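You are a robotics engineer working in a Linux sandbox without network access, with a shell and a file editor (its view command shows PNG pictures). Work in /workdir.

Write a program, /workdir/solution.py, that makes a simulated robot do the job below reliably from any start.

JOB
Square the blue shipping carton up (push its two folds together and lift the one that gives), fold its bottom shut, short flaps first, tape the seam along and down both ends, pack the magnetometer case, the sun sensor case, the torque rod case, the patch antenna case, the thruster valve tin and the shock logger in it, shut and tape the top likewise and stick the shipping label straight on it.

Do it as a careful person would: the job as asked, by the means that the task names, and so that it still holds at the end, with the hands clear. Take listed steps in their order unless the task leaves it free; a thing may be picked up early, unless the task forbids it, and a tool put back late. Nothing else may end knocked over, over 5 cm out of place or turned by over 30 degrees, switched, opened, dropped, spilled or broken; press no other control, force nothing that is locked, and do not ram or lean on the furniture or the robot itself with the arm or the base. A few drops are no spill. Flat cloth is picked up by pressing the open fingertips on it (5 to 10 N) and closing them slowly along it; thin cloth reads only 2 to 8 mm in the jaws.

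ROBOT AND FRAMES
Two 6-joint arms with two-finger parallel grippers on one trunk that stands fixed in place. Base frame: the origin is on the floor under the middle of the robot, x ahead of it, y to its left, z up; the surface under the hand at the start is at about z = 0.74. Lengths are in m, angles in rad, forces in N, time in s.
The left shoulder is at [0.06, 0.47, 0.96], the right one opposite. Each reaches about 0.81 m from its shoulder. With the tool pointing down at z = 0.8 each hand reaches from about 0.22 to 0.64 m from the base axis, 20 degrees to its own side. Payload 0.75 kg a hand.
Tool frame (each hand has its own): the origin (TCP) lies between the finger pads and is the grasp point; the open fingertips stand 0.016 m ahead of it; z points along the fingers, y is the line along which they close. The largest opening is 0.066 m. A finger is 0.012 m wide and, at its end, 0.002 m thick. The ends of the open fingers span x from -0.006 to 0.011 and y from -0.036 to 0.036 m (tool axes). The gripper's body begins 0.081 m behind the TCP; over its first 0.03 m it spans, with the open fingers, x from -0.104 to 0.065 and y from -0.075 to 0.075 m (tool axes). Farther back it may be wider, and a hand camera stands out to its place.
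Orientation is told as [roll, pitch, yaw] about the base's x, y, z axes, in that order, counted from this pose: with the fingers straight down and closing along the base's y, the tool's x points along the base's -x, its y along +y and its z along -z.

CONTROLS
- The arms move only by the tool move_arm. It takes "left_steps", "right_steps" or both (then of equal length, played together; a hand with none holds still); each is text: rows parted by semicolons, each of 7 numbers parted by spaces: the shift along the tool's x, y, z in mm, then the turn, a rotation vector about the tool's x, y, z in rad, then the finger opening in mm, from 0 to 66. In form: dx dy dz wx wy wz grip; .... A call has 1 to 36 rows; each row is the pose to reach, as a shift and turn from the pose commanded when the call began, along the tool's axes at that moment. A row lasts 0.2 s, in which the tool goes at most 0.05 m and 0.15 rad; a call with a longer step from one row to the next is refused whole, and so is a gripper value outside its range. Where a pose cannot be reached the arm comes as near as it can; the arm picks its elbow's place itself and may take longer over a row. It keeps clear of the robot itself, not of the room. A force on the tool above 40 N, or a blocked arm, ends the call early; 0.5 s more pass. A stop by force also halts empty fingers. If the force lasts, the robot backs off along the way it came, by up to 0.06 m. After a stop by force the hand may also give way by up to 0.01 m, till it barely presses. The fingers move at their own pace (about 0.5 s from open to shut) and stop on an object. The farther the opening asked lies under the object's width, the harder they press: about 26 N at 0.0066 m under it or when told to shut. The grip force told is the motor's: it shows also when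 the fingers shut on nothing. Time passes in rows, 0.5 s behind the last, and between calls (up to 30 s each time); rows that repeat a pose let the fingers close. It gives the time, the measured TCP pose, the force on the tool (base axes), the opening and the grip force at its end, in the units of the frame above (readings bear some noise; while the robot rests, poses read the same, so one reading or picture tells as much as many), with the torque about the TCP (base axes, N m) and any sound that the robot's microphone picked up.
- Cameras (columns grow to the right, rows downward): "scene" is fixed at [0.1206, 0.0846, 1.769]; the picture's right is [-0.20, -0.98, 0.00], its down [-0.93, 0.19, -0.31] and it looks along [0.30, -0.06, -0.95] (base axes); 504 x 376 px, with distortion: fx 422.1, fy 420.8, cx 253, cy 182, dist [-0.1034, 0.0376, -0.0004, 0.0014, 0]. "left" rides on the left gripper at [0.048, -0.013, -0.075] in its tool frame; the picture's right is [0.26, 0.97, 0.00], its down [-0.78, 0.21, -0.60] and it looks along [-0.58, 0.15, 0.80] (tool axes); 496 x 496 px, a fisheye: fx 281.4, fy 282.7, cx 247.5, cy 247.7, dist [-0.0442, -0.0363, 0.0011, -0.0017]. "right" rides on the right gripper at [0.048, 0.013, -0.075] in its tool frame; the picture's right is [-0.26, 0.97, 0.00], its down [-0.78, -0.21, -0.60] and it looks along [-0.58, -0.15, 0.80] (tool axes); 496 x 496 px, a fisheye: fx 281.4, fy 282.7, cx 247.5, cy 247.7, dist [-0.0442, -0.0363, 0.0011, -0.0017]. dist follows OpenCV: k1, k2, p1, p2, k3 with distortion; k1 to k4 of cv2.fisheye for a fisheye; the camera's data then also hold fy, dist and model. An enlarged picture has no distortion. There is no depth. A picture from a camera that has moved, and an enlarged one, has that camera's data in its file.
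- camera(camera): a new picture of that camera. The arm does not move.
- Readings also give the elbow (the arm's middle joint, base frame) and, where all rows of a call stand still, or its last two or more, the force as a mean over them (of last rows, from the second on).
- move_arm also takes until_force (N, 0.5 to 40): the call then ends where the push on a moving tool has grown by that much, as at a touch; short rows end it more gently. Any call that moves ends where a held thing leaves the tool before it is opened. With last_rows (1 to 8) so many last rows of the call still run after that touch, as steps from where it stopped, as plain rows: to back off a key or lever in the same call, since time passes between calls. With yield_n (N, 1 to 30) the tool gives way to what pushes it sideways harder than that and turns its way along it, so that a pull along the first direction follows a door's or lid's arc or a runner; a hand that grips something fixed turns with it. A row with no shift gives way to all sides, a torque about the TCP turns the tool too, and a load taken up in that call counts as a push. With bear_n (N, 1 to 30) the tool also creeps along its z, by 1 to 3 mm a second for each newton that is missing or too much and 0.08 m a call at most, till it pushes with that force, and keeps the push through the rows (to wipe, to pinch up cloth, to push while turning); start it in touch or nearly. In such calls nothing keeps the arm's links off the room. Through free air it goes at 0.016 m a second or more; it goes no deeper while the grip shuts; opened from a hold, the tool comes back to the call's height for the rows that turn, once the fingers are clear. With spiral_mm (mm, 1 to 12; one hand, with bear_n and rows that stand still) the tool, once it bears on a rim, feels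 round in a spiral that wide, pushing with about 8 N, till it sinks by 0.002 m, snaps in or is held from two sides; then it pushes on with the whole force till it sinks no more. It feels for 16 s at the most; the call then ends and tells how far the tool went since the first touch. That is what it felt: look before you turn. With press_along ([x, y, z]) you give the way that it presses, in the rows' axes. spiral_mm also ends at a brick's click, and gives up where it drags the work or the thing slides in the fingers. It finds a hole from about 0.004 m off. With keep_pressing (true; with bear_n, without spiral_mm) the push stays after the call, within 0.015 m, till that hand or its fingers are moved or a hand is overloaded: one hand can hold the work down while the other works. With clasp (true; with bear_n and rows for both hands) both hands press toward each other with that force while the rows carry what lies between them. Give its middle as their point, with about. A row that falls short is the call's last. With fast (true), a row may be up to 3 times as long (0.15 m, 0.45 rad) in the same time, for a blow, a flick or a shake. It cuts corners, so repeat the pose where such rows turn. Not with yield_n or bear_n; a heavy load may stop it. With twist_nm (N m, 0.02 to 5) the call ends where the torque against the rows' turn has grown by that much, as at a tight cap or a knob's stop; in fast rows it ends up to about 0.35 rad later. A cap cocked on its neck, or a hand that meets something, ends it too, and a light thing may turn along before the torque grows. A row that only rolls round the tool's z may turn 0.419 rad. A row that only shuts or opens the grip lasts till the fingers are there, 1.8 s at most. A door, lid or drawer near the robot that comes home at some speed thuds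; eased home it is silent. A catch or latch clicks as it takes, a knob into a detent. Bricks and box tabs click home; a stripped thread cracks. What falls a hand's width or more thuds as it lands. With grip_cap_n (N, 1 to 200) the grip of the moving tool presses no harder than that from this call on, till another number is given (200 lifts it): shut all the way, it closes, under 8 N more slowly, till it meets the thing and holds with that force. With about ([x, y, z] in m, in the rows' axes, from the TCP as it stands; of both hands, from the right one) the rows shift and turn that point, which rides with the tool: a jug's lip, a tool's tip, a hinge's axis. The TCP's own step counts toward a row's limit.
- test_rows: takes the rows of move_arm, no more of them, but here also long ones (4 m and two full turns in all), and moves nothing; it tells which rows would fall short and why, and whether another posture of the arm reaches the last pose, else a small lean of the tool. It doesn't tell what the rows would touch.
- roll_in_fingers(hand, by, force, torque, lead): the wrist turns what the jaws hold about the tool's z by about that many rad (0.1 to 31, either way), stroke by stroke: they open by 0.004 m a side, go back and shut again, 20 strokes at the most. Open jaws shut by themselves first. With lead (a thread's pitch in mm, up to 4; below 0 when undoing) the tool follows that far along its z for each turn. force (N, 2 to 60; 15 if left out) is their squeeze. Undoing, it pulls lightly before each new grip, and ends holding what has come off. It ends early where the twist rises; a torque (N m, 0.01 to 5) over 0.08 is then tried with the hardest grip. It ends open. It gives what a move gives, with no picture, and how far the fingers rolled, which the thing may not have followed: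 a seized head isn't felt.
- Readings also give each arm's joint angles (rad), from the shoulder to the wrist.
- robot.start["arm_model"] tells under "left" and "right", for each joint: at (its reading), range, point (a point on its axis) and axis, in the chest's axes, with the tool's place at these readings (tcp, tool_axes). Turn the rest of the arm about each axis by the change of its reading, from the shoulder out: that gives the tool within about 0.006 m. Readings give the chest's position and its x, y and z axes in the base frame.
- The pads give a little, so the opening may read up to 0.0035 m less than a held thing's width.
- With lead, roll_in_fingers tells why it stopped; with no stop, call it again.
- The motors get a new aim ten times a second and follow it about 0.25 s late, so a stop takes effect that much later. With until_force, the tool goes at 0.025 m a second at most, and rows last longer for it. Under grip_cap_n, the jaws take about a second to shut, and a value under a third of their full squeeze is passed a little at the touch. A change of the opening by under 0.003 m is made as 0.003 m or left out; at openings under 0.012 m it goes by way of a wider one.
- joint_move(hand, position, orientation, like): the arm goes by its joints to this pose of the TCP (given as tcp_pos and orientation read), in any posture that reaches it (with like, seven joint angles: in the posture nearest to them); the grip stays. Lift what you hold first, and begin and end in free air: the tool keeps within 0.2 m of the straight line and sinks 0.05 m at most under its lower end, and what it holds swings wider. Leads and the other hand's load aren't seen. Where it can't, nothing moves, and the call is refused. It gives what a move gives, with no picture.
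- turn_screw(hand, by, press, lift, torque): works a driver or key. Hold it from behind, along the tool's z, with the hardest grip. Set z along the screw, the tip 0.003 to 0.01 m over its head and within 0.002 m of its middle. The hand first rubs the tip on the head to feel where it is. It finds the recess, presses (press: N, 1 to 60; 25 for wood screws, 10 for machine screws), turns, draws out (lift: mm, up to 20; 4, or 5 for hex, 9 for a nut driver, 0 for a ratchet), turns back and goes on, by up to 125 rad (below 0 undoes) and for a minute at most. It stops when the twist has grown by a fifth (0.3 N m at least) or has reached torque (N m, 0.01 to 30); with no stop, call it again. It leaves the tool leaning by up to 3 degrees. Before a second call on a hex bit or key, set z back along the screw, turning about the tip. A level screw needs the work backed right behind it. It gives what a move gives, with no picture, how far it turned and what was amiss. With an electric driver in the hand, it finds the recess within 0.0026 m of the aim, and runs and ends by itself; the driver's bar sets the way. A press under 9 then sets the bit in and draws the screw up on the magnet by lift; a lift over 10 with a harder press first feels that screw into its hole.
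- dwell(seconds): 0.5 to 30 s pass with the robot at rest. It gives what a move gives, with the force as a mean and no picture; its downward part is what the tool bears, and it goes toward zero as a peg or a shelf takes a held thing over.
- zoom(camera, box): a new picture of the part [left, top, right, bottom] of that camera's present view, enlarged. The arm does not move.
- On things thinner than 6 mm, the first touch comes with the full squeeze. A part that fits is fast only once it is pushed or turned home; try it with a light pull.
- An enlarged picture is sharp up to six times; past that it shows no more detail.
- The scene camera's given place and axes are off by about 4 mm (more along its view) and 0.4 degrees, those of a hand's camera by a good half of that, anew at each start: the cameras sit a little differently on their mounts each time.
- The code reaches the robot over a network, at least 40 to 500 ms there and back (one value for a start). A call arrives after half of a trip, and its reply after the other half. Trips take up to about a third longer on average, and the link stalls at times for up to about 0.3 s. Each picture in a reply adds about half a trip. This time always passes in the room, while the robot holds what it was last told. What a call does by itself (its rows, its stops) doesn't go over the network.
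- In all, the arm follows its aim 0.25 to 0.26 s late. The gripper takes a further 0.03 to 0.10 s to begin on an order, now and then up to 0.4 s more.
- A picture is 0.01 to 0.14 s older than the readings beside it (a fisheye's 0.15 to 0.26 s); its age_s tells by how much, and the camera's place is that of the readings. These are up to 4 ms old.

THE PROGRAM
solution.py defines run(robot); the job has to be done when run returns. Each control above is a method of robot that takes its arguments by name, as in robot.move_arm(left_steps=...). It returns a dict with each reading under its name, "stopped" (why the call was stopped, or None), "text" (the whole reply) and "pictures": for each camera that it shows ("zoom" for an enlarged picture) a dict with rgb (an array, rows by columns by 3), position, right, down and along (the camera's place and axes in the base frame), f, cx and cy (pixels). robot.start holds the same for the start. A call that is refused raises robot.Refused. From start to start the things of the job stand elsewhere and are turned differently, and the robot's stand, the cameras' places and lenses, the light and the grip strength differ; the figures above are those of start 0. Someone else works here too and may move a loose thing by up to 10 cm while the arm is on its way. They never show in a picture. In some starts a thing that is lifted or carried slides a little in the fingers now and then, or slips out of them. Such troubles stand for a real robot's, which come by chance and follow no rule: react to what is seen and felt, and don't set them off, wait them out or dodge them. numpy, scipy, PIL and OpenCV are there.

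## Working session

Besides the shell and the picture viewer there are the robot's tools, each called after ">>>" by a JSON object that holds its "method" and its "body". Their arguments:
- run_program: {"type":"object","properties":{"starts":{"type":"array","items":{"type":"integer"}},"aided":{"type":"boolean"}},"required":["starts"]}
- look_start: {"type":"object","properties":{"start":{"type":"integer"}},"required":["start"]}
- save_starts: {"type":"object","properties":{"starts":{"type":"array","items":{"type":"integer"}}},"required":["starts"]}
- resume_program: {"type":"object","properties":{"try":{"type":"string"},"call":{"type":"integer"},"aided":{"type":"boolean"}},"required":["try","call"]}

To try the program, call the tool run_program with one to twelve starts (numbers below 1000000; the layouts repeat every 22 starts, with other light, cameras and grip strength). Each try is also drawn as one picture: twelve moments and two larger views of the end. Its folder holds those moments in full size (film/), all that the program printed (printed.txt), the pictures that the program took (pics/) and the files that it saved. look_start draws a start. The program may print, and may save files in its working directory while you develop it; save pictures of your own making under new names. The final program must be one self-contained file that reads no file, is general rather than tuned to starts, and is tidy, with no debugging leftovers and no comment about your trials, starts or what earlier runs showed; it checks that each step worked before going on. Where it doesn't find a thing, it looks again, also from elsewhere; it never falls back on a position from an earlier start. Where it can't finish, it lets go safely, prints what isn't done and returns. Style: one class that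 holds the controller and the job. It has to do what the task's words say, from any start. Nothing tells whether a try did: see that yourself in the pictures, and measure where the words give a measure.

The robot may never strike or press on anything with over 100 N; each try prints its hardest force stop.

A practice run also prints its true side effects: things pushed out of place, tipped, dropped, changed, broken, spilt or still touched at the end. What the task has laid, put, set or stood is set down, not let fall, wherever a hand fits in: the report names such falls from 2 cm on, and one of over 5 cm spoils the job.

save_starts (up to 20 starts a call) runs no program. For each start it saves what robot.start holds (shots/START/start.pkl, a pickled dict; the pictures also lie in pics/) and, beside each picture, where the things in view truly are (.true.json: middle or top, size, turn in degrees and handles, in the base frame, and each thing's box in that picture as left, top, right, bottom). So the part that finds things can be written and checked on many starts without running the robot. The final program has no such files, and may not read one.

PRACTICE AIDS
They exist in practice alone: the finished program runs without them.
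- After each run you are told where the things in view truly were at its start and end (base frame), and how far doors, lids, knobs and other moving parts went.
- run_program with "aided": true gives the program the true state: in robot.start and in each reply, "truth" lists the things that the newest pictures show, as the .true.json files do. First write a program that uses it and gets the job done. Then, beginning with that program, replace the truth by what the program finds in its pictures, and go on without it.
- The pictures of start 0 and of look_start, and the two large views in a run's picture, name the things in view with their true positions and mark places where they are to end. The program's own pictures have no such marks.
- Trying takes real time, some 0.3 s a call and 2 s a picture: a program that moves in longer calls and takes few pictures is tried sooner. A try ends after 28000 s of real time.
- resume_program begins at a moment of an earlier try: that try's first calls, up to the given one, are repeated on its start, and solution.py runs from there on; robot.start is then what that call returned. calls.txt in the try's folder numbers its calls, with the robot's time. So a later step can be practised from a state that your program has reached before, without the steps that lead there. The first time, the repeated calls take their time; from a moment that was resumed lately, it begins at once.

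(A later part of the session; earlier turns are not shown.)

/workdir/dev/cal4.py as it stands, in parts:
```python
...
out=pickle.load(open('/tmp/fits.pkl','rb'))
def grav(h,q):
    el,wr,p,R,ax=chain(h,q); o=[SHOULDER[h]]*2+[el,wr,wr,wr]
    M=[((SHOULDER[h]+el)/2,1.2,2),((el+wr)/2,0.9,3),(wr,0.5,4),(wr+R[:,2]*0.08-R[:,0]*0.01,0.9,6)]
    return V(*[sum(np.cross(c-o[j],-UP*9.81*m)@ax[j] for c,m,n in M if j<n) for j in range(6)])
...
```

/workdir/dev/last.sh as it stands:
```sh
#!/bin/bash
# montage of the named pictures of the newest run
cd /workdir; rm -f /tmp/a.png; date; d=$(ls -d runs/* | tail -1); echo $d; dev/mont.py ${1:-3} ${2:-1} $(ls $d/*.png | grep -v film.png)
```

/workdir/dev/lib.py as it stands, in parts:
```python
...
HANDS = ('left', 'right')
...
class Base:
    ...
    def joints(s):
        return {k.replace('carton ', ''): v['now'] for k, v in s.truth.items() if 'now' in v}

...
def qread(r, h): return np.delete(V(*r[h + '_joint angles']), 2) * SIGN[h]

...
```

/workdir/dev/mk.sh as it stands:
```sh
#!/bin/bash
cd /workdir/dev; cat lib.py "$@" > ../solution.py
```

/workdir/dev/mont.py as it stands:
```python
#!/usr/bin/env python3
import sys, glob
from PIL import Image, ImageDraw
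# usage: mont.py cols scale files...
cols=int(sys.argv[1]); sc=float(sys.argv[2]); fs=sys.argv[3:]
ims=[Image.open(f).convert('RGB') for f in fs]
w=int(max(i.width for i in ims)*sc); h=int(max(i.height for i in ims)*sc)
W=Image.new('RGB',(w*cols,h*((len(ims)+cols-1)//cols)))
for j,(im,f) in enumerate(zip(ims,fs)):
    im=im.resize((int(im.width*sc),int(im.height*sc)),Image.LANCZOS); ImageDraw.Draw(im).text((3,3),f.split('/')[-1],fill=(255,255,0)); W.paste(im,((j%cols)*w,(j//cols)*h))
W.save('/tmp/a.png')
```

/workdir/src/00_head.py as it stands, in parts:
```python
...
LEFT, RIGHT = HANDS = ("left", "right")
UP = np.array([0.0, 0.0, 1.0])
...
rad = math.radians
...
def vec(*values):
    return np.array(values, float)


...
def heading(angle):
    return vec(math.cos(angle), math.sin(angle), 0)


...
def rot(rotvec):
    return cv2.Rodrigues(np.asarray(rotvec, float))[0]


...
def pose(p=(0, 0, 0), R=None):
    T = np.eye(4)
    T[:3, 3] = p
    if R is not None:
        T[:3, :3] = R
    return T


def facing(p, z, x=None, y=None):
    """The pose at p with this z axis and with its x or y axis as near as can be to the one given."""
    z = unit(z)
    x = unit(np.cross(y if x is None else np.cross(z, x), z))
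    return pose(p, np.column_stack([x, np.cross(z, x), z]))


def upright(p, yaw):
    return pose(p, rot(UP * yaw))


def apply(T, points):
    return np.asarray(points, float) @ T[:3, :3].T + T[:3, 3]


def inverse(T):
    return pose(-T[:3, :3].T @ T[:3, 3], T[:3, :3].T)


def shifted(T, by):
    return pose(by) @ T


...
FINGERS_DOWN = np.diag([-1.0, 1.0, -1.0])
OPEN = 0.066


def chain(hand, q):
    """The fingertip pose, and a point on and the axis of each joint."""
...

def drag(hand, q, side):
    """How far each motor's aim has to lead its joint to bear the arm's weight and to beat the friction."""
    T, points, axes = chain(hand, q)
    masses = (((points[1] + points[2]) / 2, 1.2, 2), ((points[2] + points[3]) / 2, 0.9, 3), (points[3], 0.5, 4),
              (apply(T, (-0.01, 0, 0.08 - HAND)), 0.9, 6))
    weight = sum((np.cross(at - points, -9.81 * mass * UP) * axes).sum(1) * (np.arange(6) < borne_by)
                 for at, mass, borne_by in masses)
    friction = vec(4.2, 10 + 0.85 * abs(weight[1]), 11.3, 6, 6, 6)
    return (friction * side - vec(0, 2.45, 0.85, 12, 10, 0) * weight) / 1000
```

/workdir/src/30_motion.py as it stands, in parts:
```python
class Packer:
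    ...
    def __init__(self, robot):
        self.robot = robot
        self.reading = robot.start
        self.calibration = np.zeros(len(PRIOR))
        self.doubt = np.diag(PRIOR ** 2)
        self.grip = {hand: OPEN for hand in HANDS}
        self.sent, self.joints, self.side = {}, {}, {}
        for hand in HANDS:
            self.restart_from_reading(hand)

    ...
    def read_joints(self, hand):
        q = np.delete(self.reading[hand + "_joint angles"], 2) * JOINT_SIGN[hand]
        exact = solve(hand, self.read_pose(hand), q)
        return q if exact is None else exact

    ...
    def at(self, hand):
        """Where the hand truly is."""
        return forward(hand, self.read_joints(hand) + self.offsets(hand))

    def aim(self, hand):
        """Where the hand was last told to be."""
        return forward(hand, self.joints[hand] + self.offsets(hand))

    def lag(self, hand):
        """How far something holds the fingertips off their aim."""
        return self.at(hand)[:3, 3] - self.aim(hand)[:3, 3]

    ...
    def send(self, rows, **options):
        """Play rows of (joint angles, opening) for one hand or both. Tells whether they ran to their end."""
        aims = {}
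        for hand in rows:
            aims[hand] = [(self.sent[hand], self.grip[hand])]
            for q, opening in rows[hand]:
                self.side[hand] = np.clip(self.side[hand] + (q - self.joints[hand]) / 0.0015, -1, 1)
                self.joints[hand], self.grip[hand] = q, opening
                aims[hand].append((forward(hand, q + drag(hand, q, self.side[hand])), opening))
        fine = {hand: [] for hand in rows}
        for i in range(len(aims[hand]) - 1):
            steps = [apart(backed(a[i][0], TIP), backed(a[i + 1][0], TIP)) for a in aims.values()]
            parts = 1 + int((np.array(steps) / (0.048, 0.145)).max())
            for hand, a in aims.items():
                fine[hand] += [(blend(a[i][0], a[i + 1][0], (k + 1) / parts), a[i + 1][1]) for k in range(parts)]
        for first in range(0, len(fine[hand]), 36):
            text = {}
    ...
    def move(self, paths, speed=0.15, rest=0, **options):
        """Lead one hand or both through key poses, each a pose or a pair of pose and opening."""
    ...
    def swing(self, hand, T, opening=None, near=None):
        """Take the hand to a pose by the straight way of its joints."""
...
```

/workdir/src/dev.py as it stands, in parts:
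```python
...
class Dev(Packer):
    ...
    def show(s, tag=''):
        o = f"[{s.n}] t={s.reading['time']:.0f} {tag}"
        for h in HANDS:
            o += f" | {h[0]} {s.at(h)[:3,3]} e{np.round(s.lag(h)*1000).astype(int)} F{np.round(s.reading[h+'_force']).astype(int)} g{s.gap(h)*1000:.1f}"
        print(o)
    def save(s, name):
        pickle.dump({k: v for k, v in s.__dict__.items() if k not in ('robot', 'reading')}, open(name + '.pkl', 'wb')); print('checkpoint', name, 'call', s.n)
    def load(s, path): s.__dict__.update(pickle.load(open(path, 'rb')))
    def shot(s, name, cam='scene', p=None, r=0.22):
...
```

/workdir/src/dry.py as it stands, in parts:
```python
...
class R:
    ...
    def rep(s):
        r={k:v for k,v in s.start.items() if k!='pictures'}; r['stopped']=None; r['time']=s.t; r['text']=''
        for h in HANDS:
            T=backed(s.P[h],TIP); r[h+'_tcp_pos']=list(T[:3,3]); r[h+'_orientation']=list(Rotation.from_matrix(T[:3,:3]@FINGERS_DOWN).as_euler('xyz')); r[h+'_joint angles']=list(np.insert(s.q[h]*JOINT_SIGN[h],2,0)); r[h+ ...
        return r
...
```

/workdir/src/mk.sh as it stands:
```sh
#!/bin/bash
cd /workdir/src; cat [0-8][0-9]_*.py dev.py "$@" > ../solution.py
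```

>>> {"method": "resume_program", "body": {"try": "037_start2", "call": 170, "aided": true}}

```text
start 2: the program ran to its end; ended at 312 s after 18 calls; force stops 0; side effects: ship carton back bottom is still touched; ship carton front bottom is still touched; ship gun is still touched; picture: runs/038_start2/film.png
truly, at the start (base frame, m): blue shipping carton middle [0.418, 0.073, 0.742], turned -103.0 degrees; magnetometer case middle [0.372, 0.307, 0.754], turned 64.0 degrees; blue shipping carton inside top [0.374, 0.083, 0.828], turned -103.0 degrees; sun sensor case middle [0.615, 0.26, 0.753], turned -177.0 degrees; torque rod case middle [0.668, 0.43, 0.754], turned -19.0 degrees; patch antenna case middle [0.534, 0.288, 0.751], turned 175.0 degrees; thruster valve tin middle [0.454, 0.323, 0.756], turned -95.0 degrees; shock logger middle [0.411, 0.509, 0.75], turned -163.0 degrees; shipping label middle [0.696, -0.345, 0.815], turned -66.0 degrees; blue shipping carton back bottom flap middle [0.288, -0.072, 0.752], turned to 0.0 degrees (shut 90.0, open 0.0); blue shipping carton back wall middle [0.38, -0.093, 0.752], turned to 178.0 degrees (shut 90.0, open 0.0); blue shipping carton front bottom flap middle [0.326, 0.094, 0.742], turned to 0.0 degrees (shut 90.0, open 0.0); blue shipping carton left bottom flap middle [0.338, 0.127, 0.749], turned to 0.0 degrees (shut 90.0, open 0.0); blue shipping carton back top flap middle [0.471, -0.114, 0.752], turned to 0.0 degrees (shut 90.0, open 0.0); blue shipping carton left wall middle [0.426, 0.107, 0.749], turned to 2.0 degrees (shut 90.0, open 0.0); blue shipping carton front top flap middle [0.509, 0.052, 0.742], turned to 0.0 degrees (shut 90.0, open 0.0)
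truly, at the end (base frame, m): blue shipping carton middle [0.341, -0.111, 0.876], turned -34.0 degrees; magnetometer case middle [0.372, 0.307, 0.754], turned 64.0 degrees; blue shipping carton inside top [0.389, -0.039, 0.921], turned -34.0 degrees; sun sensor case middle [0.615, 0.26, 0.753], turned -177.0 degrees; torque rod case middle [0.668, 0.43, 0.754], turned -19.0 degrees; patch antenna case middle [0.534, 0.288, 0.751], turned 175.0 degrees; thruster valve tin middle [0.454, 0.323, 0.756], turned -95.0 degrees; shock logger middle [0.411, 0.509, 0.75], turned -163.0 degrees; shipping label middle [0.696, -0.345, 0.815], turned -66.0 degrees; blue shipping carton left bottom flap middle [0.321, 0.008, 0.921], turned to 92.7 degrees (shut 90.0, open 0.0); blue shipping carton back bottom flap middle [0.407, 0.001, 0.927], turned to 90.3 degrees (shut 90.0, open 0.0); red tape gun middle [0.503, -0.332, 0.949], turned 5.0 degrees; blue shipping carton left wall middle [0.285, 0.03, 0.876], turned to 92.1 degrees (shut 90.0, open 0.0); blue shipping carton front bottom flap middle [0.365, -0.075, 0.927], turned to 90.3 degrees (shut 90.0, open 0.0); blue shipping carton back wall middle [0.431, 0.037, 0.876], turned to 87.9 degrees (shut 90.0, open 0.0); blue shipping carton right bottom flap middle [0.451, -0.082, 0.922], turned to 91.3 degrees (shut 90.0, open 0.0)
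truly, parts that move: blue shipping carton back bottom flap turns from 90 (shut) to 0 (open) degrees: 0 at the start, -1 to 90.3 on the way, 90.3 at the end; blue shipping carton back wall turns from 90 (shut) to 0 (open) degrees: 178 at the start, 87.9 to 178 on the way, 87.9 at the end; blue shipping carton front bottom flap turns from 90 (shut) to 0 (open) degrees: 0 at the start, 0 to 90.3 on the way, 90.3 at the end; blue shipping carton left bottom flap turns from 90 (shut) to 0 (open) degrees: 0 at the start, 0 to 93.3 on the way, 92.7 at the end; blue shipping carton back top flap turns from 90 (shut) to 0 (open) degrees: 0 at the start, 0 to 0.1 on the way, 0.1 at the end; blue shipping carton left wall turns from 90 (shut) to 0 (open) degrees: 2 at the start, 2 to 92.1 on the way, 92.1 at the end; blue shipping carton front top flap turns from 90 (shut) to 0 (open) degrees: 0 at the start, 0 to 0 on the way, 0 at the end; blue shipping carton right bottom flap turns from 90 (shut) to 0 (open) degrees: 91.4 at the start, 91.3 to 91.4 on the way, 91.3 at the end
[ 0.318  0.413  2.102  0.     0.627 -2.911]
[173] t=291  | l [0.343 0.001 0.932] e[4 1 9] F[ 4 -2 11] g65.9 | r [ 0.393 -0.364  0.812] e[-1 -3  0] F[2 1 2] g49.9
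[175] t=293  | l [0.343 0.001 0.932] e[4 1 9] F[ 4 -1 11] g65.9 | r [ 0.392 -0.363  0.751] e[-2 -3 -1] F[0 1 2] g49.9
[177] t=296  | l [0.343 0.001 0.932] e[4 1 9] F[ 4 -1 11] g65.9 | r [ 0.39  -0.364  0.75 ] e[-3 -3 -2] F[-1 -2  2] g21.9
a carton ([0.341, -0.111, 0.877], -34.0, 90) lw=92 rw=92 bw=88 ltf=-0 rbf=91 lbf=93 bbf=90 btf=0 rtf=0 fbf=90 ftf=1 gun ([0.442, -0.339, 0.769], 6.0, 0)
checkpoint g0 call 178
[179] t=299  | l [0.343 0.001 0.932] e[4 1 9] F[ 4  0 10] g65.9 | r [ 0.414 -0.361  0.813] e[-1 -2 -4] F[ 1  0 -7] g22.0
 carton ([0.341, -0.111, 0.877], -34.0, 90) lw=92 rw=92 bw=88 ltf=-0 rbf=91 lbf=93 bbf=90 btf=0 rtf=0 fbf=90 ftf=1 gun ([0.467, -0.335, 0.815], 6.0, 19)
[181] t=302  | l [0.343 0.001 0.932] e[4 1 9] F[ 3 -2 10] g65.9 | r [ 0.45  -0.357  0.865] e[-2 -2 -1] F[-6 -2 -3] g22.0
b carton ([0.341, -0.111, 0.877], -34.0, 90) lw=92 rw=92 bw=88 ltf=-0 rbf=91 lbf=93 bbf=90 btf=0 rtf=0 fbf=90 ftf=1 gun ([0.501, -0.332, 0.851], 6.0, 37)
[183] t=303  | l [0.343 0.001 0.932] e[4 1 9] F[ 4 -1 11] g65.9 | r [ 0.451 -0.357  0.865] e[-1 -2 -1] F[-5 -1 -3] g21.7
[185] t=306  | l [0.343 0.001 0.932] e[3 1 9] F[ 4 -1 10] g65.9 | r [ 0.451 -0.358  0.96 ] e[-1 -3 -6] F[ 1  0 -8] g21.7
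c carton ([0.341, -0.111, 0.876], -34.0, 90) lw=92 rw=92 bw=88 ltf=-0 rbf=91 lbf=93 bbf=90 btf=0 rtf=0 fbf=90 ftf=1 gun ([0.502, -0.332, 0.946], 5.0, 38)
[187] t=312  | l [0.343 0.001 0.932] e[3 1 9] F[ 4 -1 11] g65.9 | r [ 0.452 -0.358  0.963] e[ 0 -3 -3] F[ 2  1 -6] g21.7
 carton ([0.341, -0.111, 0.876], -34.0, 90) lw=92 rw=92 bw=88 ltf=-0 rbf=91 lbf=93 bbf=90 btf=0 rtf=0 fbf=90 ftf=1 gun ([0.503, -0.332, 0.949], 5.0, 38)
checkpoint g1 call 188
```

```bash
cd /workdir; dev/last.sh 3 1
```

```text
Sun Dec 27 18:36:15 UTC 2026
runs/038_start2
```

View /tmp/a.png

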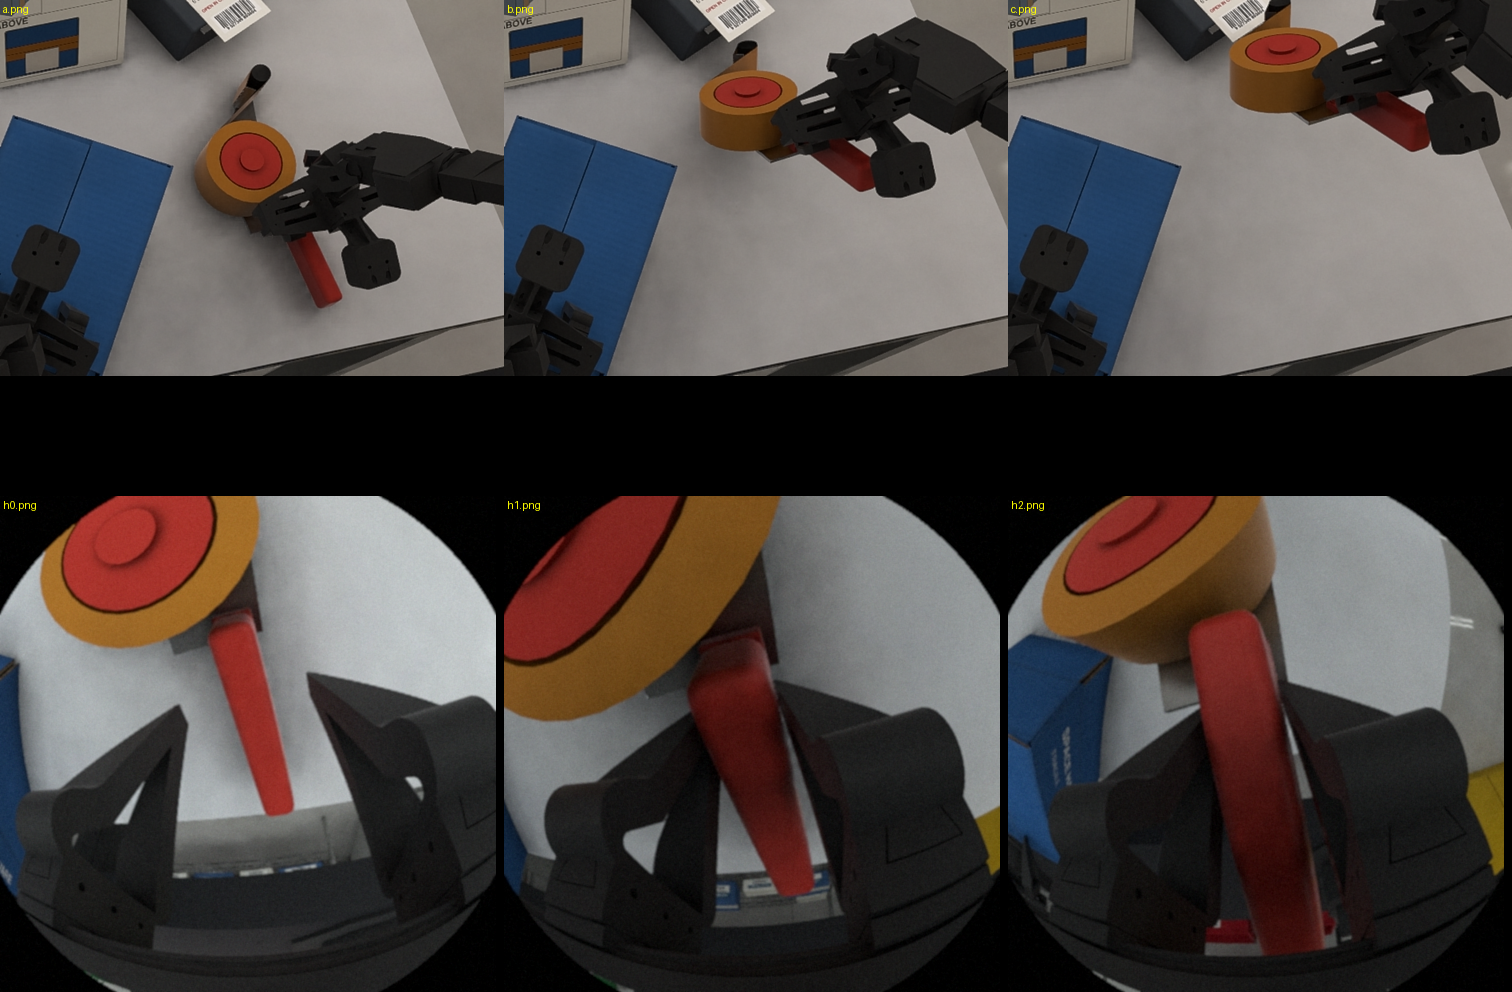

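```bash
cd /workdir/src; cat > xg.py <<'E'
ROLLER=vec(0.137,-0.05,0)
def gunpose(at,u,tau):
    x=-UP*math.cos(tau)-u*math.sin(tau); T=facing((0,0,0),np.cross(UP,u),x=x); T[:3,3]=at-T[:3,:3]@ROLLER; return T
E
cat > x3.py <<'E'
def run(robot):
    s = Dev(robot); s.load('/workdir/runs/038_start2/g1.pkl')
    G = upright((0.503, -0.332, 0.949), rad(5)) @ pose(R=rot((0, rad(38), 0))); s.H = inverse(G) @ s.at(RIGHT); print(s.H)
    s.C = C = vec(0.389, -0.039, 0.9285); s.u = u = heading(rad(146))
    W = lambda a, b, t=0: gunpose(C + u * a + UP * b, u, rad(t)) @ s.H
    T = W(-0.18, -0.03); T0 = shifted(s.aim(RIGHT), vec(-0.06, 0, 0.1)); s.move({RIGHT: T0})
    s.swing(RIGHT, facing(T0[:3, 3], -UP, x=np.cross(UP, u)), near=vec(0.3, 0, 2, 0, 1, -1)); s.move({RIGHT: T}); s.rep('a', T[:3, 3] - UP * 0.12); s.save('t0')
    s.move({RIGHT: [W(-0.16, -0.05), W(-0.142, -0.05)]}, speed=0.05); s.show()
    for a in (-0.136, -0.130, -0.124): s.move({RIGHT: W(a, -0.05)}, speed=0.02); s.show()
    print(s.reading['text'][-300:]); s.rep('b', C - u * 0.12, 0.12)
    s.move({RIGHT: W(-0.127, -0.01)}, speed=0.03); s.rep('c', C - u * 0.12, 0.12)
    s.move({RIGHT: [W(-0.129, 0.002), W(-0.122, 0.007), W(-0.11, 0.005), W(-0.08, 0.005)]}, speed=0.02); s.rep('d', C - u * 0.12, 0.12)
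    s.move({RIGHT: W(-0.01, 0.005)}, speed=0.04); s.rep('e', C - u * 0.08, 0.14); s.save('t1'); print(s.reading['text'][-300:])
E
./mk.sh xg.py x3.py; ./dry.py 2 /workdir/runs/038_start2/g1.pkl | grep -v -e '^\[[12]' -e carton | cut -c1-200
```

```text
[[ 0.758  0.004  0.652 -0.062]
 [ 0.003 -1.     0.004 -0.021]
 [ 0.652 -0.001 -0.758 -0.001]
 [ 0.     0.     0.     1.   ]]
checkpoint t0 call 192

checkpoint t1 call 203

dry ok 22.2
```

>>> {"method": "resume_program", "body": {"try": "038_start2", "call": 188, "aided": true}}

```text
start 2: the program ran to its end; ended at 336 s after 15 calls; force stops 0; side effects: ship carton back bottom is still touched; ship carton front bottom is still touched; ship gun is still touched; picture: runs/039_start2/film.png
truly, at the start (base frame, m): blue shipping carton middle [0.418, 0.073, 0.742], turned -103.0 degrees; magnetometer case middle [0.372, 0.307, 0.754], turned 64.0 degrees; blue shipping carton inside top [0.374, 0.083, 0.828], turned -103.0 degrees; sun sensor case middle [0.615, 0.26, 0.753], turned -177.0 degrees; torque rod case middle [0.668, 0.43, 0.754], turned -19.0 degrees; patch antenna case middle [0.534, 0.288, 0.751], turned 175.0 degrees; thruster valve tin middle [0.454, 0.323, 0.756], turned -95.0 degrees; shock logger middle [0.411, 0.509, 0.75], turned -163.0 degrees; shipping label middle [0.696, -0.345, 0.815], turned -66.0 degrees; blue shipping carton back bottom flap middle [0.288, -0.072, 0.752], turned to 0.0 degrees (shut 90.0, open 0.0); blue shipping carton back wall middle [0.38, -0.093, 0.752], turned to 178.0 degrees (shut 90.0, open 0.0); blue shipping carton front bottom flap middle [0.326, 0.094, 0.742], turned to 0.0 degrees (shut 90.0, open 0.0); blue shipping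 carton left bottom flap middle [0.338, 0.127, 0.749], turned to 0.0 degrees (shut 90.0, open 0.0); blue shipping carton back top flap middle [0.471, -0.114, 0.752], turned to 0.0 degrees (shut 90.0, open 0.0); blue shipping carton left wall middle [0.426, 0.107, 0.749], turned to 2.0 degrees (shut 90.0, open 0.0); blue shipping carton front top flap middle [0.509, 0.052, 0.742], turned to 0.0 degrees (shut 90.0, open 0.0)
truly, at the end (base frame, m): blue shipping carton middle [0.327, -0.115, 0.876], turned -36.0 degrees; magnetometer case middle [0.372, 0.307, 0.754], turned 64.0 degrees; blue shipping carton inside top [0.378, -0.044, 0.921], turned -36.0 degrees; sun sensor case middle [0.615, 0.26, 0.753], turned -177.0 degrees; torque rod case middle [0.668, 0.43, 0.754], turned -19.0 degrees; patch antenna case middle [0.534, 0.288, 0.751], turned 175.0 degrees; thruster valve tin middle [0.454, 0.323, 0.756], turned -95.0 degrees; shock logger middle [0.411, 0.509, 0.75], turned -163.0 degrees; shipping label middle [0.696, -0.345, 0.815], turned -66.0 degrees; blue shipping carton left bottom flap middle [0.313, 0.005, 0.921], turned to 92.7 degrees (shut 90.0, open 0.0); blue shipping carton back bottom flap middle [0.399, -0.005, 0.927], turned to 90.3 degrees (shut 90.0, open 0.0); red tape gun middle [0.481, -0.1, 1.07], turned -46.0 degrees; blue shipping carton left wall middle [0.277, 0.029, 0.876], turned to 92.1 degrees (shut 90.0, open 0.0); blue shipping carton front bottom flap middle [0.353, -0.08, 0.927], turned to 90.3 degrees (shut 90.0, open 0.0); blue shipping carton back wall middle [0.424, 0.03, 0.876], turned to 87.9 degrees (shut 90.0, open 0.0); blue shipping carton right bottom flap middle [0.438, -0.09, 0.922], turned to 91.3 degrees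 (shut 90.0, open 0.0)
truly, parts that move: blue shipping carton back bottom flap turns from 90 (shut) to 0 (open) degrees: 0 at the start, 0 to 90.3 on the way, 90.3 at the end; blue shipping carton back wall turns from 90 (shut) to 0 (open) degrees: 178 at the start, 87.9 to 178 on the way, 87.9 at the end; blue shipping carton front bottom flap turns from 90 (shut) to 0 (open) degrees: 0 at the start, 0 to 90.3 on the way, 90.3 at the end; blue shipping carton left bottom flap turns from 90 (shut) to 0 (open) degrees: 0 at the start, 0 to 92.7 on the way, 92.7 at the end; blue shipping carton back top flap turns from 90 (shut) to 0 (open) degrees: 0 at the start, 0 to 0 on the way, 0 at the end; blue shipping carton left wall turns from 90 (shut) to 0 (open) degrees: 2 at the start, 2 to 92.1 on the way, 92.1 at the end; blue shipping carton front top flap turns from 90 (shut) to 0 (open) degrees: 0 at the start, 0 to 0 on the way, 0 at the end; blue shipping carton right bottom flap turns from 90 (shut) to 0 (open) degrees: 91.3 at the start, 91.3 to 91.3 on the way, 91.3 at the end
[ 4 -2 10] g65.9 | r [ 0.572 -0.138  1.079] e[-2  0 -6] F[-6 -3 -7] g21.7
a carton ([0.341, -0.111, 0.876], -34.0, 90) lw=92 rw=92 bw=88 ltf=-0 rbf=91 lbf=93 bbf=90 btf=0 rtf=0 fbf=90 ftf=1 gun ([0.577, -0.159, 1.031], -138.0, 88)
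checkpoint t0 call 192
[193] t=323  | l [0.343 0.001 0.932] e[3 1 9] F[ 2 -1 11] g65.9 | r [ 0.542 -0.117  1.051] e[  0   0 -14] F[ 8  4 -4] g21.7
[194] t=324  | l [0.343 0.001 0.932] e[3 1 9] F[ 3 -1 11] g65.9 | r [ 0.539 -0.116  1.051] e[  2  -2 -14] F[ 9  3 -3] g21.7
[195] t=325  | l [0.343 0.001 0.932] e[3 1 9] F[ 2  0 11] g65.9 | r [ 0.536 -0.115  1.052] e[  4  -4 -14] F[10  3 -3] g21.7
[196] t=326  | l [0.342 0.001 0.932] e[3 1 9] F[ 2  0 11] g65.9 | r [ 0.532 -0.112  1.052] e[  5  -5 -13] F[10  1 -2] g21.7
_force: 32.0
right_joint angles: [0.534, 0.279, 0.0, 1.443, 0.579, 0.635, -0.822]
right_elbow: [0.18, -0.3991, 1.2319]
right joints allow a turn about the tool's z of: [3.84, -2.269]
chest position: [-0.0, -0.0001, 0.9602]
chest axes: [[1.0, 0.0, -0.0001], [0.0, 1.0, 0.0001], [0.0001, -0.0001, 1.0]]
[196] t=326  | l [0.342 0.001 0.932] e[3 1 9] F[ 2  0 11] g65.9 | r [ 0.532 -0.112  1.052] e[  5  -5 -13] F[10  1 -2] g21.7
b carton ([0.341, -0.112, 0.876], -34.0, 90) lw=92 rw=92 bw=88 ltf=-0 rbf=91 lbf=93 bbf=90 btf=0 rtf=0 fbf=90 ftf=1 gun ([0.538, -0.136, 1.004], -84.0, 88)
[198] t=328  | l [0.342 0.001 0.932] e[3 0 9] F[ 2  0 11] g65.9 | r [ 0.535 -0.112  1.094] e[  5  -4 -12] F[ 0 -1 -7] g21.7
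c carton ([0.34, -0.112, 0.876], -34.0, 90) lw=92 rw=92 bw=88 ltf=-0 rbf=91 lbf=93 bbf=90 btf=0 rtf=0 fbf=90 ftf=1 gun ([0.54, -0.136, 1.046], -92.0, 88)
[200] t=333  | l [ 0.341 -0.     0.932] e[2 0 9] F[ 1  1 11] g65.9 | r [ 0.504 -0.094  1.109] e[ 13 -12 -12] F[13  2  0] g23.4
d carton ([0.339, -0.112, 0.876], -34.0, 90) lw=92 rw=92 bw=88 ltf=-0 rbf=91 lbf=93 bbf=90 btf=0 rtf=0 fbf=90 ftf=1 gun ([0.517, -0.122, 1.063], -39.0, 88)
[202] t=336  | l [ 0.335 -0.003  0.932] e[-4 -3  9] F[-6  4 14] g66.0 | r [ 0.457 -0.064  1.108] e[ 25 -20 -13] F[17 -2 -2] g28.5
e carton ([0.328, -0.115, 0.876], -36.0, 90) lw=92 rw=92 bw=88 ltf=-0 rbf=91 lbf=93 bbf=90 btf=0 rtf=0 fbf=90 ftf=1 gun ([0.481, -0.1, 1.069], -46.0, 77)
checkpoint t1 call 203
t_grip_force: 33.0
right_joint angles: [0.757, 0.143, 0.0, 1.452, 0.204, 0.642, -0.457]
right_elbow: [0.134, -0.4, 1.249]
right joints allow a turn about the tool's z of: [3.316, -2.618]
chest position: [-0.0001, -0.0001, 0.9602]
chest axes: [[1.0, 0.0, 0.0], [0.0, 1.0, 0.0001], [0.0, -0.0001, 1.0]]
```

```bash
cd /workdir; dev/last.sh 3 1
```

```text
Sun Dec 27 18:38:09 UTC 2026
runs/039_start2
```

View /tmp/a.png

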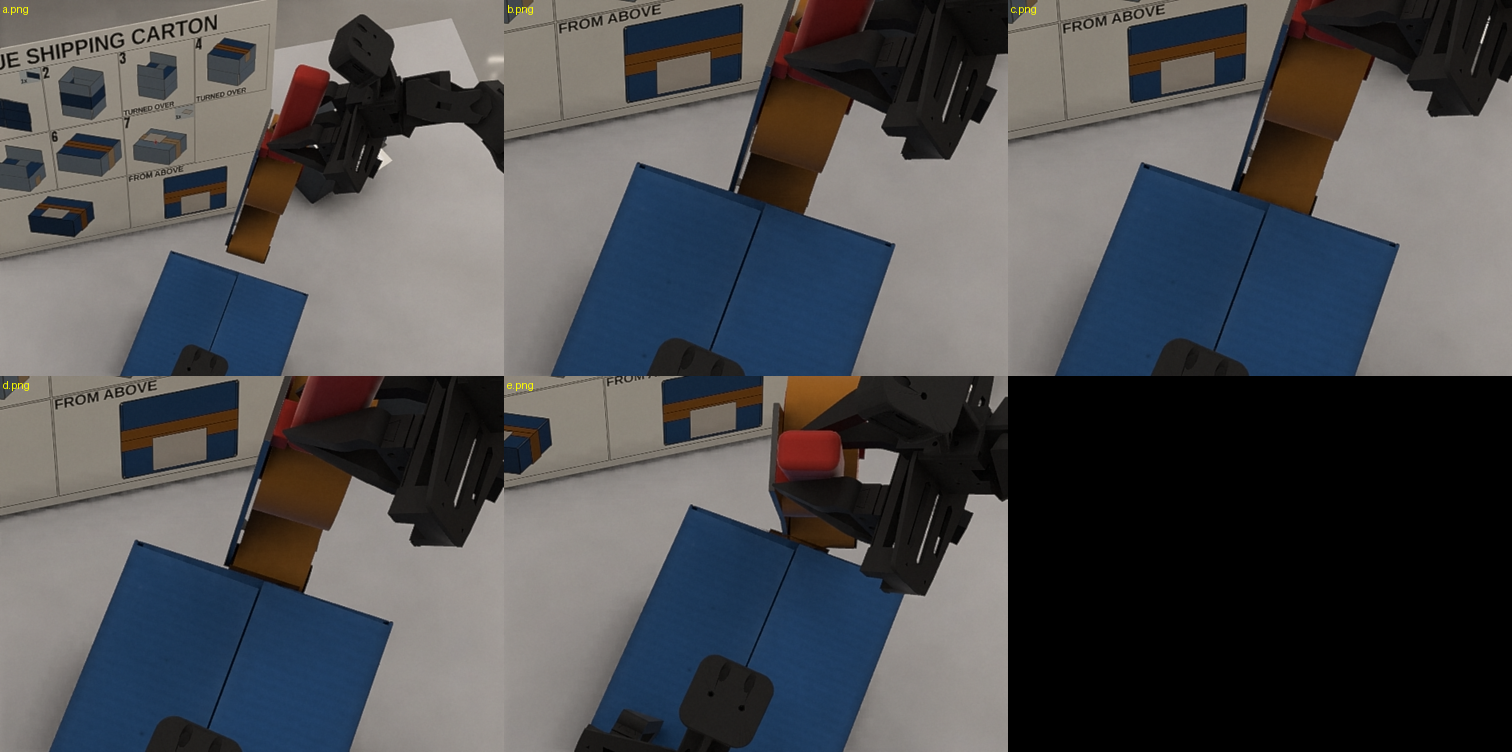

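```bash
cd /workdir/dev; cat > cal6.py <<'E'
exec(open('/workdir/dev/cal4.py').read().split("def cols")[0])
D=[]
for s in out:
  for o in out[s][2:]:
    h=o['cam']; r=o['r']; q=qread(r,h); qc=ik(h,*o['cmd'],q); w=np.r_[r[h+'_force'],r[h+'_ft_torque']]
    D.append((qc-q,-jac(h,q).T@w,grav(h,q)))
D=np.array(D)
for j in range(6):
    A=np.c_[D[:,0,j],D[:,2,j]]; x=np.linalg.lstsq(A,D[:,1,j],rcond=None)[0]; print(j,x,np.std(D[:,1,j]-A@x),np.std(D[:,1,j]))
E
python3 cal6.py; head -c 700 /workdir/runs/039_start2/printed.txt
```

```text
0 [13.634  0.   ] 0.4419958722924172 0.4464331959551141
1 [-1.695 -0.036] 0.620049286285544 0.6354709559460033
2 [134.267   0.093] 0.8074023127468344 1.6646363195554403
3 [-2.329 -0.145] 0.21719055191016692 0.21922755054574605
4 [-61.334  -0.149] 0.9854856749356845 1.0783218188302037
5 [0.576 0.001] 0.0264420890646787 0.02678403081092352
[[ 0.793 -0.001  0.609 -0.05 ]
 [ 0.005 -1.    -0.008 -0.022]
 [ 0.609  0.009 -0.793 -0.021]
 [ 0.     0.     0.     1.   ]]
[191] t=321  | l [0.343 0.001 0.932] e[3 1 9] F[ 4 -2 10] g65.9 | r [ 0.572 -0.138  1.079] e[-2  0 -6] F[-6 -3 -7] g21.7
a carton ([0.341, -0.111, 0.876], -34.0, 90) lw=92 rw=92 bw=88 ltf=-0 rbf=91 lbf=93 bbf=90 btf=0 rtf=0 fbf=90 ftf=1 gun ([0.577, -0.159, 1.031], -138.0, 88)
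checkpoint t0 call 192
[193] t=323  | l [0.343 0.001 0.932] e[3 1 9] F[ 2 -1 11] g65.9 | r [ 0.542 -0.117  1.051] e[  0   0 -14] F[ 8  4 -4] g21.7
[194] t=324  | l [0.343 0.001 0.932] e[3 1 9] F[ 3 -1 11] g65.9 | r [ 0.539 -0.116  1.051] e[  2  -2 -14] F[ 9  3 -3] g21.7
[195] t=325  | l [0.343 0.
```

```bash
cd /workdir/src; python3 - <<'E'
s=open('00_head.py').read()
s=s.replace('''def drag(hand, q, side):
    """How far each motor's aim has to lead its joint to bear the arm's weight and to beat the friction."""''','''def drag(hand, q, side, load):
    """How far each motor's aim has to lead its joint to bear the arm's weight and a load, and to beat friction."""''')
s=s.replace('''    return (friction * side - vec(0, 2.45, 0.85, 12, 10, 0) * weight) / 1000''','''    carried = (np.cross(apply(T, load[1]) - points, -9.81 * load[0] * UP) * axes).sum(1)
    return (friction * side - vec(0, 2.45, 0.85, 12, 10, 0) * weight) / 1000 - COMPLIANCE * carried''')
s=s.replace("OPEN = 0.066\n","OPEN = 0.066\nCOMPLIANCE = vec(0, 0, 0, 0, 0, 0)\nNO_LOAD = (0, (0, 0, 0))\n")
open('00_head.py','w').write(s)
s=open('30_motion.py').read()
s=s.replace("drag(hand, q, self.side[hand])","drag(hand, q, self.side[hand], self.load[hand])").replace("        self.sent, self.joints","        self.load = {hand: NO_LOAD for hand in HANDS}\n        self.sent, self.joints")
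open('30_motion.py','w').write(s)
s=open('dev.py').read().replace("def load(s, path)","def restore(s, path)"); open('dev.py','w').write(s)
E
cat > x4.py <<'E'
def run(robot):
    s = Dev(robot); s.restore('/workdir/runs/039_start2/t0.pkl'); C, u = s.C, s.u
    W = lambda a, b, t=0: gunpose(C + u * a + UP * b, u, rad(t)) @ s.H
    s.load[RIGHT] = (0.3, apply(inverse(s.H), (0.02, -0.005, -0.005))); D = []
    for a, b, t in [(-0.18, 0.01, 0), (-0.2, -0.05, 0), (-0.16, -0.05, 0), (-0.16, 0.02, 0), (-0.1, 0.04, 0), (-0.06, 0.04, 0), (-0.15, 0.04, 20), (-0.2, 0.0, 40), (-0.22, -0.04, 40), (-0.2, 0.02, 20), (-0.18, -0.03, 0)]:
        s.move({RIGHT: W(a, b, t)}, speed=0.08, rest=1); T, P, A = chain(RIGHT, s.joints[RIGHT]); tq = (np.cross(apply(T, s.load[RIGHT][1]) - P, -9.81 * 0.3 * UP) * A).sum(1)
        D.append((s.read_joints(RIGHT) - s.joints[RIGHT], tq, s.side[RIGHT].copy())); print(np.round(D[-1][0] * 1000), np.round(tq, 2), D[-1][2], np.round(s.lag(RIGHT) * 1000))
    D = np.array(D); c = (D[:, 0] * D[:, 1]).sum(0) / ((D[:, 1] ** 2).sum(0) + 0.003); print('compliance', c * 1000); COMPLIANCE[:] = c
    s.move({RIGHT: [W(-0.16, -0.05), W(-0.142, -0.05)]}, speed=0.05); s.show()
    for a in (-0.136, -0.130, -0.124): s.move({RIGHT: W(a, -0.05)}, speed=0.02); s.show()
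    s.move({RIGHT: W(-0.127, -0.01)}, speed=0.03); s.rep('c', C - u * 0.12, 0.12)
    s.move({RIGHT: [W(-0.129, 0.004), W(-0.125, 0.012), W(-0.11, 0.009), W(-0.08, 0.005)]}, speed=0.02); s.rep('d', C - u * 0.12, 0.12)
    s.move({RIGHT: W(-0.01, 0.005)}, speed=0.04); s.rep('e', C - u * 0.08, 0.14); s.save('t1')
E
./mk.sh xg.py x4.py; ./dry.py 2 /workdir/runs/039_start2/t0.pkl | tail -2 | cut -c1-200
```

```text
checkpoint t1 call 213
dry ok 33.0
```

>>> {"method": "resume_program", "body": {"try": "039_start2", "call": 192, "aided": true}}

```text
start 2: the program ran to its end; ended at 354 s after 21 calls; force stops 0; side effects: ship carton back bottom is still touched; ship carton front bottom is still touched; ship gun is still touched; picture: runs/040_start2/film.png
truly, at the start (base frame, m): blue shipping carton middle [0.418, 0.073, 0.742], turned -103.0 degrees; magnetometer case middle [0.372, 0.307, 0.754], turned 64.0 degrees; blue shipping carton inside top [0.374, 0.083, 0.828], turned -103.0 degrees; sun sensor case middle [0.615, 0.26, 0.753], turned -177.0 degrees; torque rod case middle [0.668, 0.43, 0.754], turned -19.0 degrees; patch antenna case middle [0.534, 0.288, 0.751], turned 175.0 degrees; thruster valve tin middle [0.454, 0.323, 0.756], turned -95.0 degrees; shock logger middle [0.411, 0.509, 0.75], turned -163.0 degrees; shipping label middle [0.696, -0.345, 0.815], turned -66.0 degrees; blue shipping carton back bottom flap middle [0.288, -0.072, 0.752], turned to 0.0 degrees (shut 90.0, open 0.0); blue shipping carton back wall middle [0.38, -0.093, 0.752], turned to 178.0 degrees (shut 90.0, open 0.0); blue shipping carton front bottom flap middle [0.326, 0.094, 0.742], turned to 0.0 degrees (shut 90.0, open 0.0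); blue shipping carton left bottom flap middle [0.338, 0.127, 0.749], turned to 0.0 degrees (shut 90.0, open 0.0); blue shipping carton back top flap middle [0.471, -0.114, 0.752], turned to 0.0 degrees (shut 90.0, open 0.0); blue shipping carton left wall middle [0.426, 0.107, 0.749], turned to 2.0 degrees (shut 90.0, open 0.0); blue shipping carton front top flap middle [0.509, 0.052, 0.742], turned to 0.0 degrees (shut 90.0, open 0.0)
truly, at the end (base frame, m): blue shipping carton middle [0.34, -0.112, 0.876], turned -34.0 degrees; magnetometer case middle [0.372, 0.307, 0.754], turned 64.0 degrees; blue shipping carton inside top [0.388, -0.039, 0.921], turned -34.0 degrees; sun sensor case middle [0.615, 0.26, 0.753], turned -177.0 degrees; torque rod case middle [0.668, 0.43, 0.754], turned -19.0 degrees; patch antenna case middle [0.534, 0.288, 0.751], turned 175.0 degrees; thruster valve tin middle [0.454, 0.323, 0.756], turned -95.0 degrees; shock logger middle [0.411, 0.509, 0.75], turned -163.0 degrees; shipping label middle [0.696, -0.345, 0.815], turned -66.0 degrees; blue shipping carton left bottom flap middle [0.321, 0.007, 0.921], turned to 92.7 degrees (shut 90.0, open 0.0); blue shipping carton back bottom flap middle [0.407, 0.001, 0.927], turned to 90.3 degrees (shut 90.0, open 0.0); red tape gun middle [0.439, -0.067, 1.083], turned -32.0 degrees; blue shipping carton left wall middle [0.284, 0.03, 0.876], turned to 92.1 degrees (shut 90.0, open 0.0); blue shipping carton front bottom flap middle [0.364, -0.076, 0.927], turned to 90.3 degrees (shut 90.0, open 0.0); blue shipping carton back wall middle [0.431, 0.037, 0.876], turned to 87.9 degrees (shut 90.0, open 0.0); blue shipping carton right bottom flap middle [0.45, -0.082, 0.922], turned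 to 91.3 degrees (shut 90.0, open 0.0)
truly, parts that move: blue shipping carton back bottom flap turns from 90 (shut) to 0 (open) degrees: 0 at the start, 0 to 90.3 on the way, 90.3 at the end; blue shipping carton back wall turns from 90 (shut) to 0 (open) degrees: 178 at the start, 87.9 to 178 on the way, 87.9 at the end; blue shipping carton front bottom flap turns from 90 (shut) to 0 (open) degrees: 0 at the start, 0 to 90.3 on the way, 90.3 at the end; blue shipping carton left bottom flap turns from 90 (shut) to 0 (open) degrees: 0 at the start, 0 to 92.7 on the way, 92.7 at the end; blue shipping carton back top flap turns from 90 (shut) to 0 (open) degrees: 0 at the start, 0 to 0 on the way, 0 at the end; blue shipping carton left wall turns from 90 (shut) to 0 (open) degrees: 2 at the start, 2 to 92.1 on the way, 92.1 at the end; blue shipping carton front top flap turns from 90 (shut) to 0 (open) degrees: 0 at the start, 0 to 0 on the way, 0 at the end; blue shipping carton right bottom flap turns from 90 (shut) to 0 (open) degrees: 91.3 at the start, 91.3 to 91.3 on the way, 91.3 at the end
2   0.38  0.04] [ 1.  1. -1. -1.  1.  1.] [-1.  2. -7.]
[-3.  7. 13.  6.  2. -7.] [ 0.    1.81  1.3  -0.21  0.32  0.04] [-1.  1.  1.  1. -1. -1.] [-1. -1. -9.]
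[ 2. 14. 20.  2. -9. -3.] [ 0.    1.76  1.31 -0.18  0.34  0.04] [ 1. -1.  1. -1. -1.  1.] [ -1.   0. -16.]
[ 4.  2. 17. -3. -3. -0.] [ 0.    1.76  1.31 -0.18  0.39  0.04] [ 1.  1. -1. -1.  1.  1.] [-2.  1. -8.]
[ 0. 18.  8. -5. -0.  3.] [ 0.    1.7   1.33 -0.13  0.43  0.04] [ 1. -1.  1. -1. -1.  1.] [  3.   1. -15.]
[  2.  10.  21.  -3. -12.   5.] [ 0.    1.67  1.34 -0.09  0.44  0.04] [ 1. -1.  1. -1. -1.  1.] [  1.   1. -14.]
[ 2. 13. 17.  3. -4.  1.] [0.   1.71 1.4  0.12 0.52 0.11] [ 1.    -1.     1.    -1.    -1.    -0.495] [ -0.   2. -15.]
[-1. 12.  8. 16. -4.  0.] [0.   1.68 1.39 0.34 0.34 0.15] [ 1.  1.  1. -1. -1.  1.] [ -0.   1. -11.]
[ -0.   5.  16. -20.  -5.  43.] [0.   1.7  1.37 0.3  0.25 0.15] [-1.  1.  1. -1. -1.  1.] [-1. -2. -9.]
[-2.  3. 11. 10. -2.  4.] [0.   1.76 1.41 0.06 0.52 0.11] [-1.  1. -1.  1.  1. -1.] [-0. -0. -7.]
[-4.  1. 16.  6. -3. -9.] [ 0.    1.78  1.31 -0.2   0.35  0.04] [-1.  1. -1.  1.  1. -1.] [-0. -2. -7.]
compliance [ 0.     4.681 10.365 -2.282 -8.363 78.938]
[204] t=341  | l [0.342 0.001 0.932] e[3 0 9] F[ 3 -1 11] g65.9 | r [ 0.542 -0.117  1.063] e[ 0  0 -3] F[ 9  4 -3] g21.7
[205] t=342  | l [0.342 0.001 0.932] e[3 0 9] F[ 3 -1 10] g65.9 | r [ 0.539 -0.114  1.062] e[ 2  0 -4] F[ 7  4 -3] g21.7
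[206] t=343  | l [0.342 0.001 0.932] e[3 0 9] F[ 2  0 11] g65.9 | r [ 0.536 -0.112  1.063] e[ 4 -2 -3] F[10  3 -3] g21.7
[207] t=344  | l [0.342 0.001 0.932] e[3 0 9] F[ 3  0 11] g65.9 | r [ 0.532 -0.11   1.062] e[ 5 -4 -3] F[11  2 -3] g21.7
[208] t=346  | l [0.342 0.001 0.932] e[3 0 9] F[ 2 -1 11] g65.9 | r [ 0.534 -0.111  1.103] e[ 5 -2 -2] F[ 0 -1 -8] g21.7
c carton ([0.34, -0.112, 0.876], -34.0, 90) lw=92 rw=92 bw=88 ltf=-0 rbf=91 lbf=93 bbf=90 btf=0 rtf=0 fbf=90 ftf=1 gun ([0.54, -0.134, 1.054], -66.0, 89)
[210] t=351  | l [0.342 0.001 0.932] e[3 0 9] F[ 4  0 10] g65.9 | r [ 0.49  -0.084  1.133] e[ 0 -2 12] F[6 4 4] g21.7
d carton ([0.34, -0.112, 0.876], -34.0, 90) lw=92 rw=92 bw=88 ltf=-0 rbf=91 lbf=93 bbf=90 btf=0 rtf=0 fbf=90 ftf=1 gun ([0.496, -0.106, 1.083], -29.0, 90)
[212] t=354  | l [0.342 0.001 0.932] e[3 0 9] F[ 2 -1 11] g65.9 | r [ 0.433 -0.045  1.133] e[ 1 -2 12] F[5 5 4] g21.7
e carton ([0.34, -0.112, 0.876], -34.0, 90) lw=92 rw=92 bw=88 ltf=-0 rbf=91 lbf=93 bbf=90 btf=0 rtf=0 fbf=90 ftf=1 gun ([0.439, -0.067, 1.083], -32.0, 90)
checkpoint t1 call 213
```

```bash
cd /workdir; head -12 runs/040_start2/printed.txt; dev/last.sh 3 1
```

```text
[ 3.  5.  8. -1.  3.  2.] [ 0.    1.78  1.31 -0.2   0.38  0.04] [ 1.  1. -1. -1.  1.  1.] [-1.  2. -7.]
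[-3.  7. 13.  6.  2. -7.] [ 0.    1.81  1.3  -0.21  0.32  0.04] [-1.  1.  1.  1. -1. -1.] [-1. -1. -9.]
[ 2. 14. 20.  2. -9. -3.] [ 0.    1.76  1.31 -0.18  0.34  0.04] [ 1. -1.  1. -1. -1.  1.] [ -1.   0. -16.]
[ 4.  2. 17. -3. -3. -0.] [ 0.    1.76  1.31 -0.18  0.39  0.04] [ 1.  1. -1. -1.  1.  1.] [-2.  1. -8.]
[ 0. 18.  8. -5. -0.  3.] [ 0.    1.7   1.33 -0.13  0.43  0.04] [ 1. -1.  1. -1. -1.  1.] [  3.   1. -15.]
[  2.  10.  21.  -3. -12.   5.] [ 0.    1.67  1.34 -0.09  0.44  0.04] [ 1. -1.  1. -1. -1.  1.] [  1.   1. -14.]
[ 2. 13. 17.  3. -4.  1.] [0.   1.71 1.4  0.12 0.52 0.11] [ 1.    -1.     1.    -1.    -1.    -0.495] [ -0.   2. -15.]
[-1. 12.  8. 16. -4.  0.] [0.   1.68 1.39 0.34 0.34 0.15] [ 1.  1.  1. -1. -1.  1.] [ -0.   1. -11.]
[ -0.   5.  16. -20.  -5.  43.] [0.   1.7  1.37 0.3  0.25 0.15] [-1.  1.  1. -1. -1.  1.] [-1. -2. -9.]
[-2.  3. 11. 10. -2.  4.] [0.   1.76 1.41 0.06 0.52 0.11] [-1.  1. -1.  1.  1. -1.] [-0. -0. -7.]
[-4.  1. 16.  6. -3. -9.] [ 0.    1.78  1.31 -0.2   0.35  0.04] [-1.  1. -1.  1.  1. -1.] [-0. -2. -7.]
compliance [ 0.     4.681 10.365 -2.282 -8.363 78.938]
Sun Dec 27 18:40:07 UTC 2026
runs/040_start2
```

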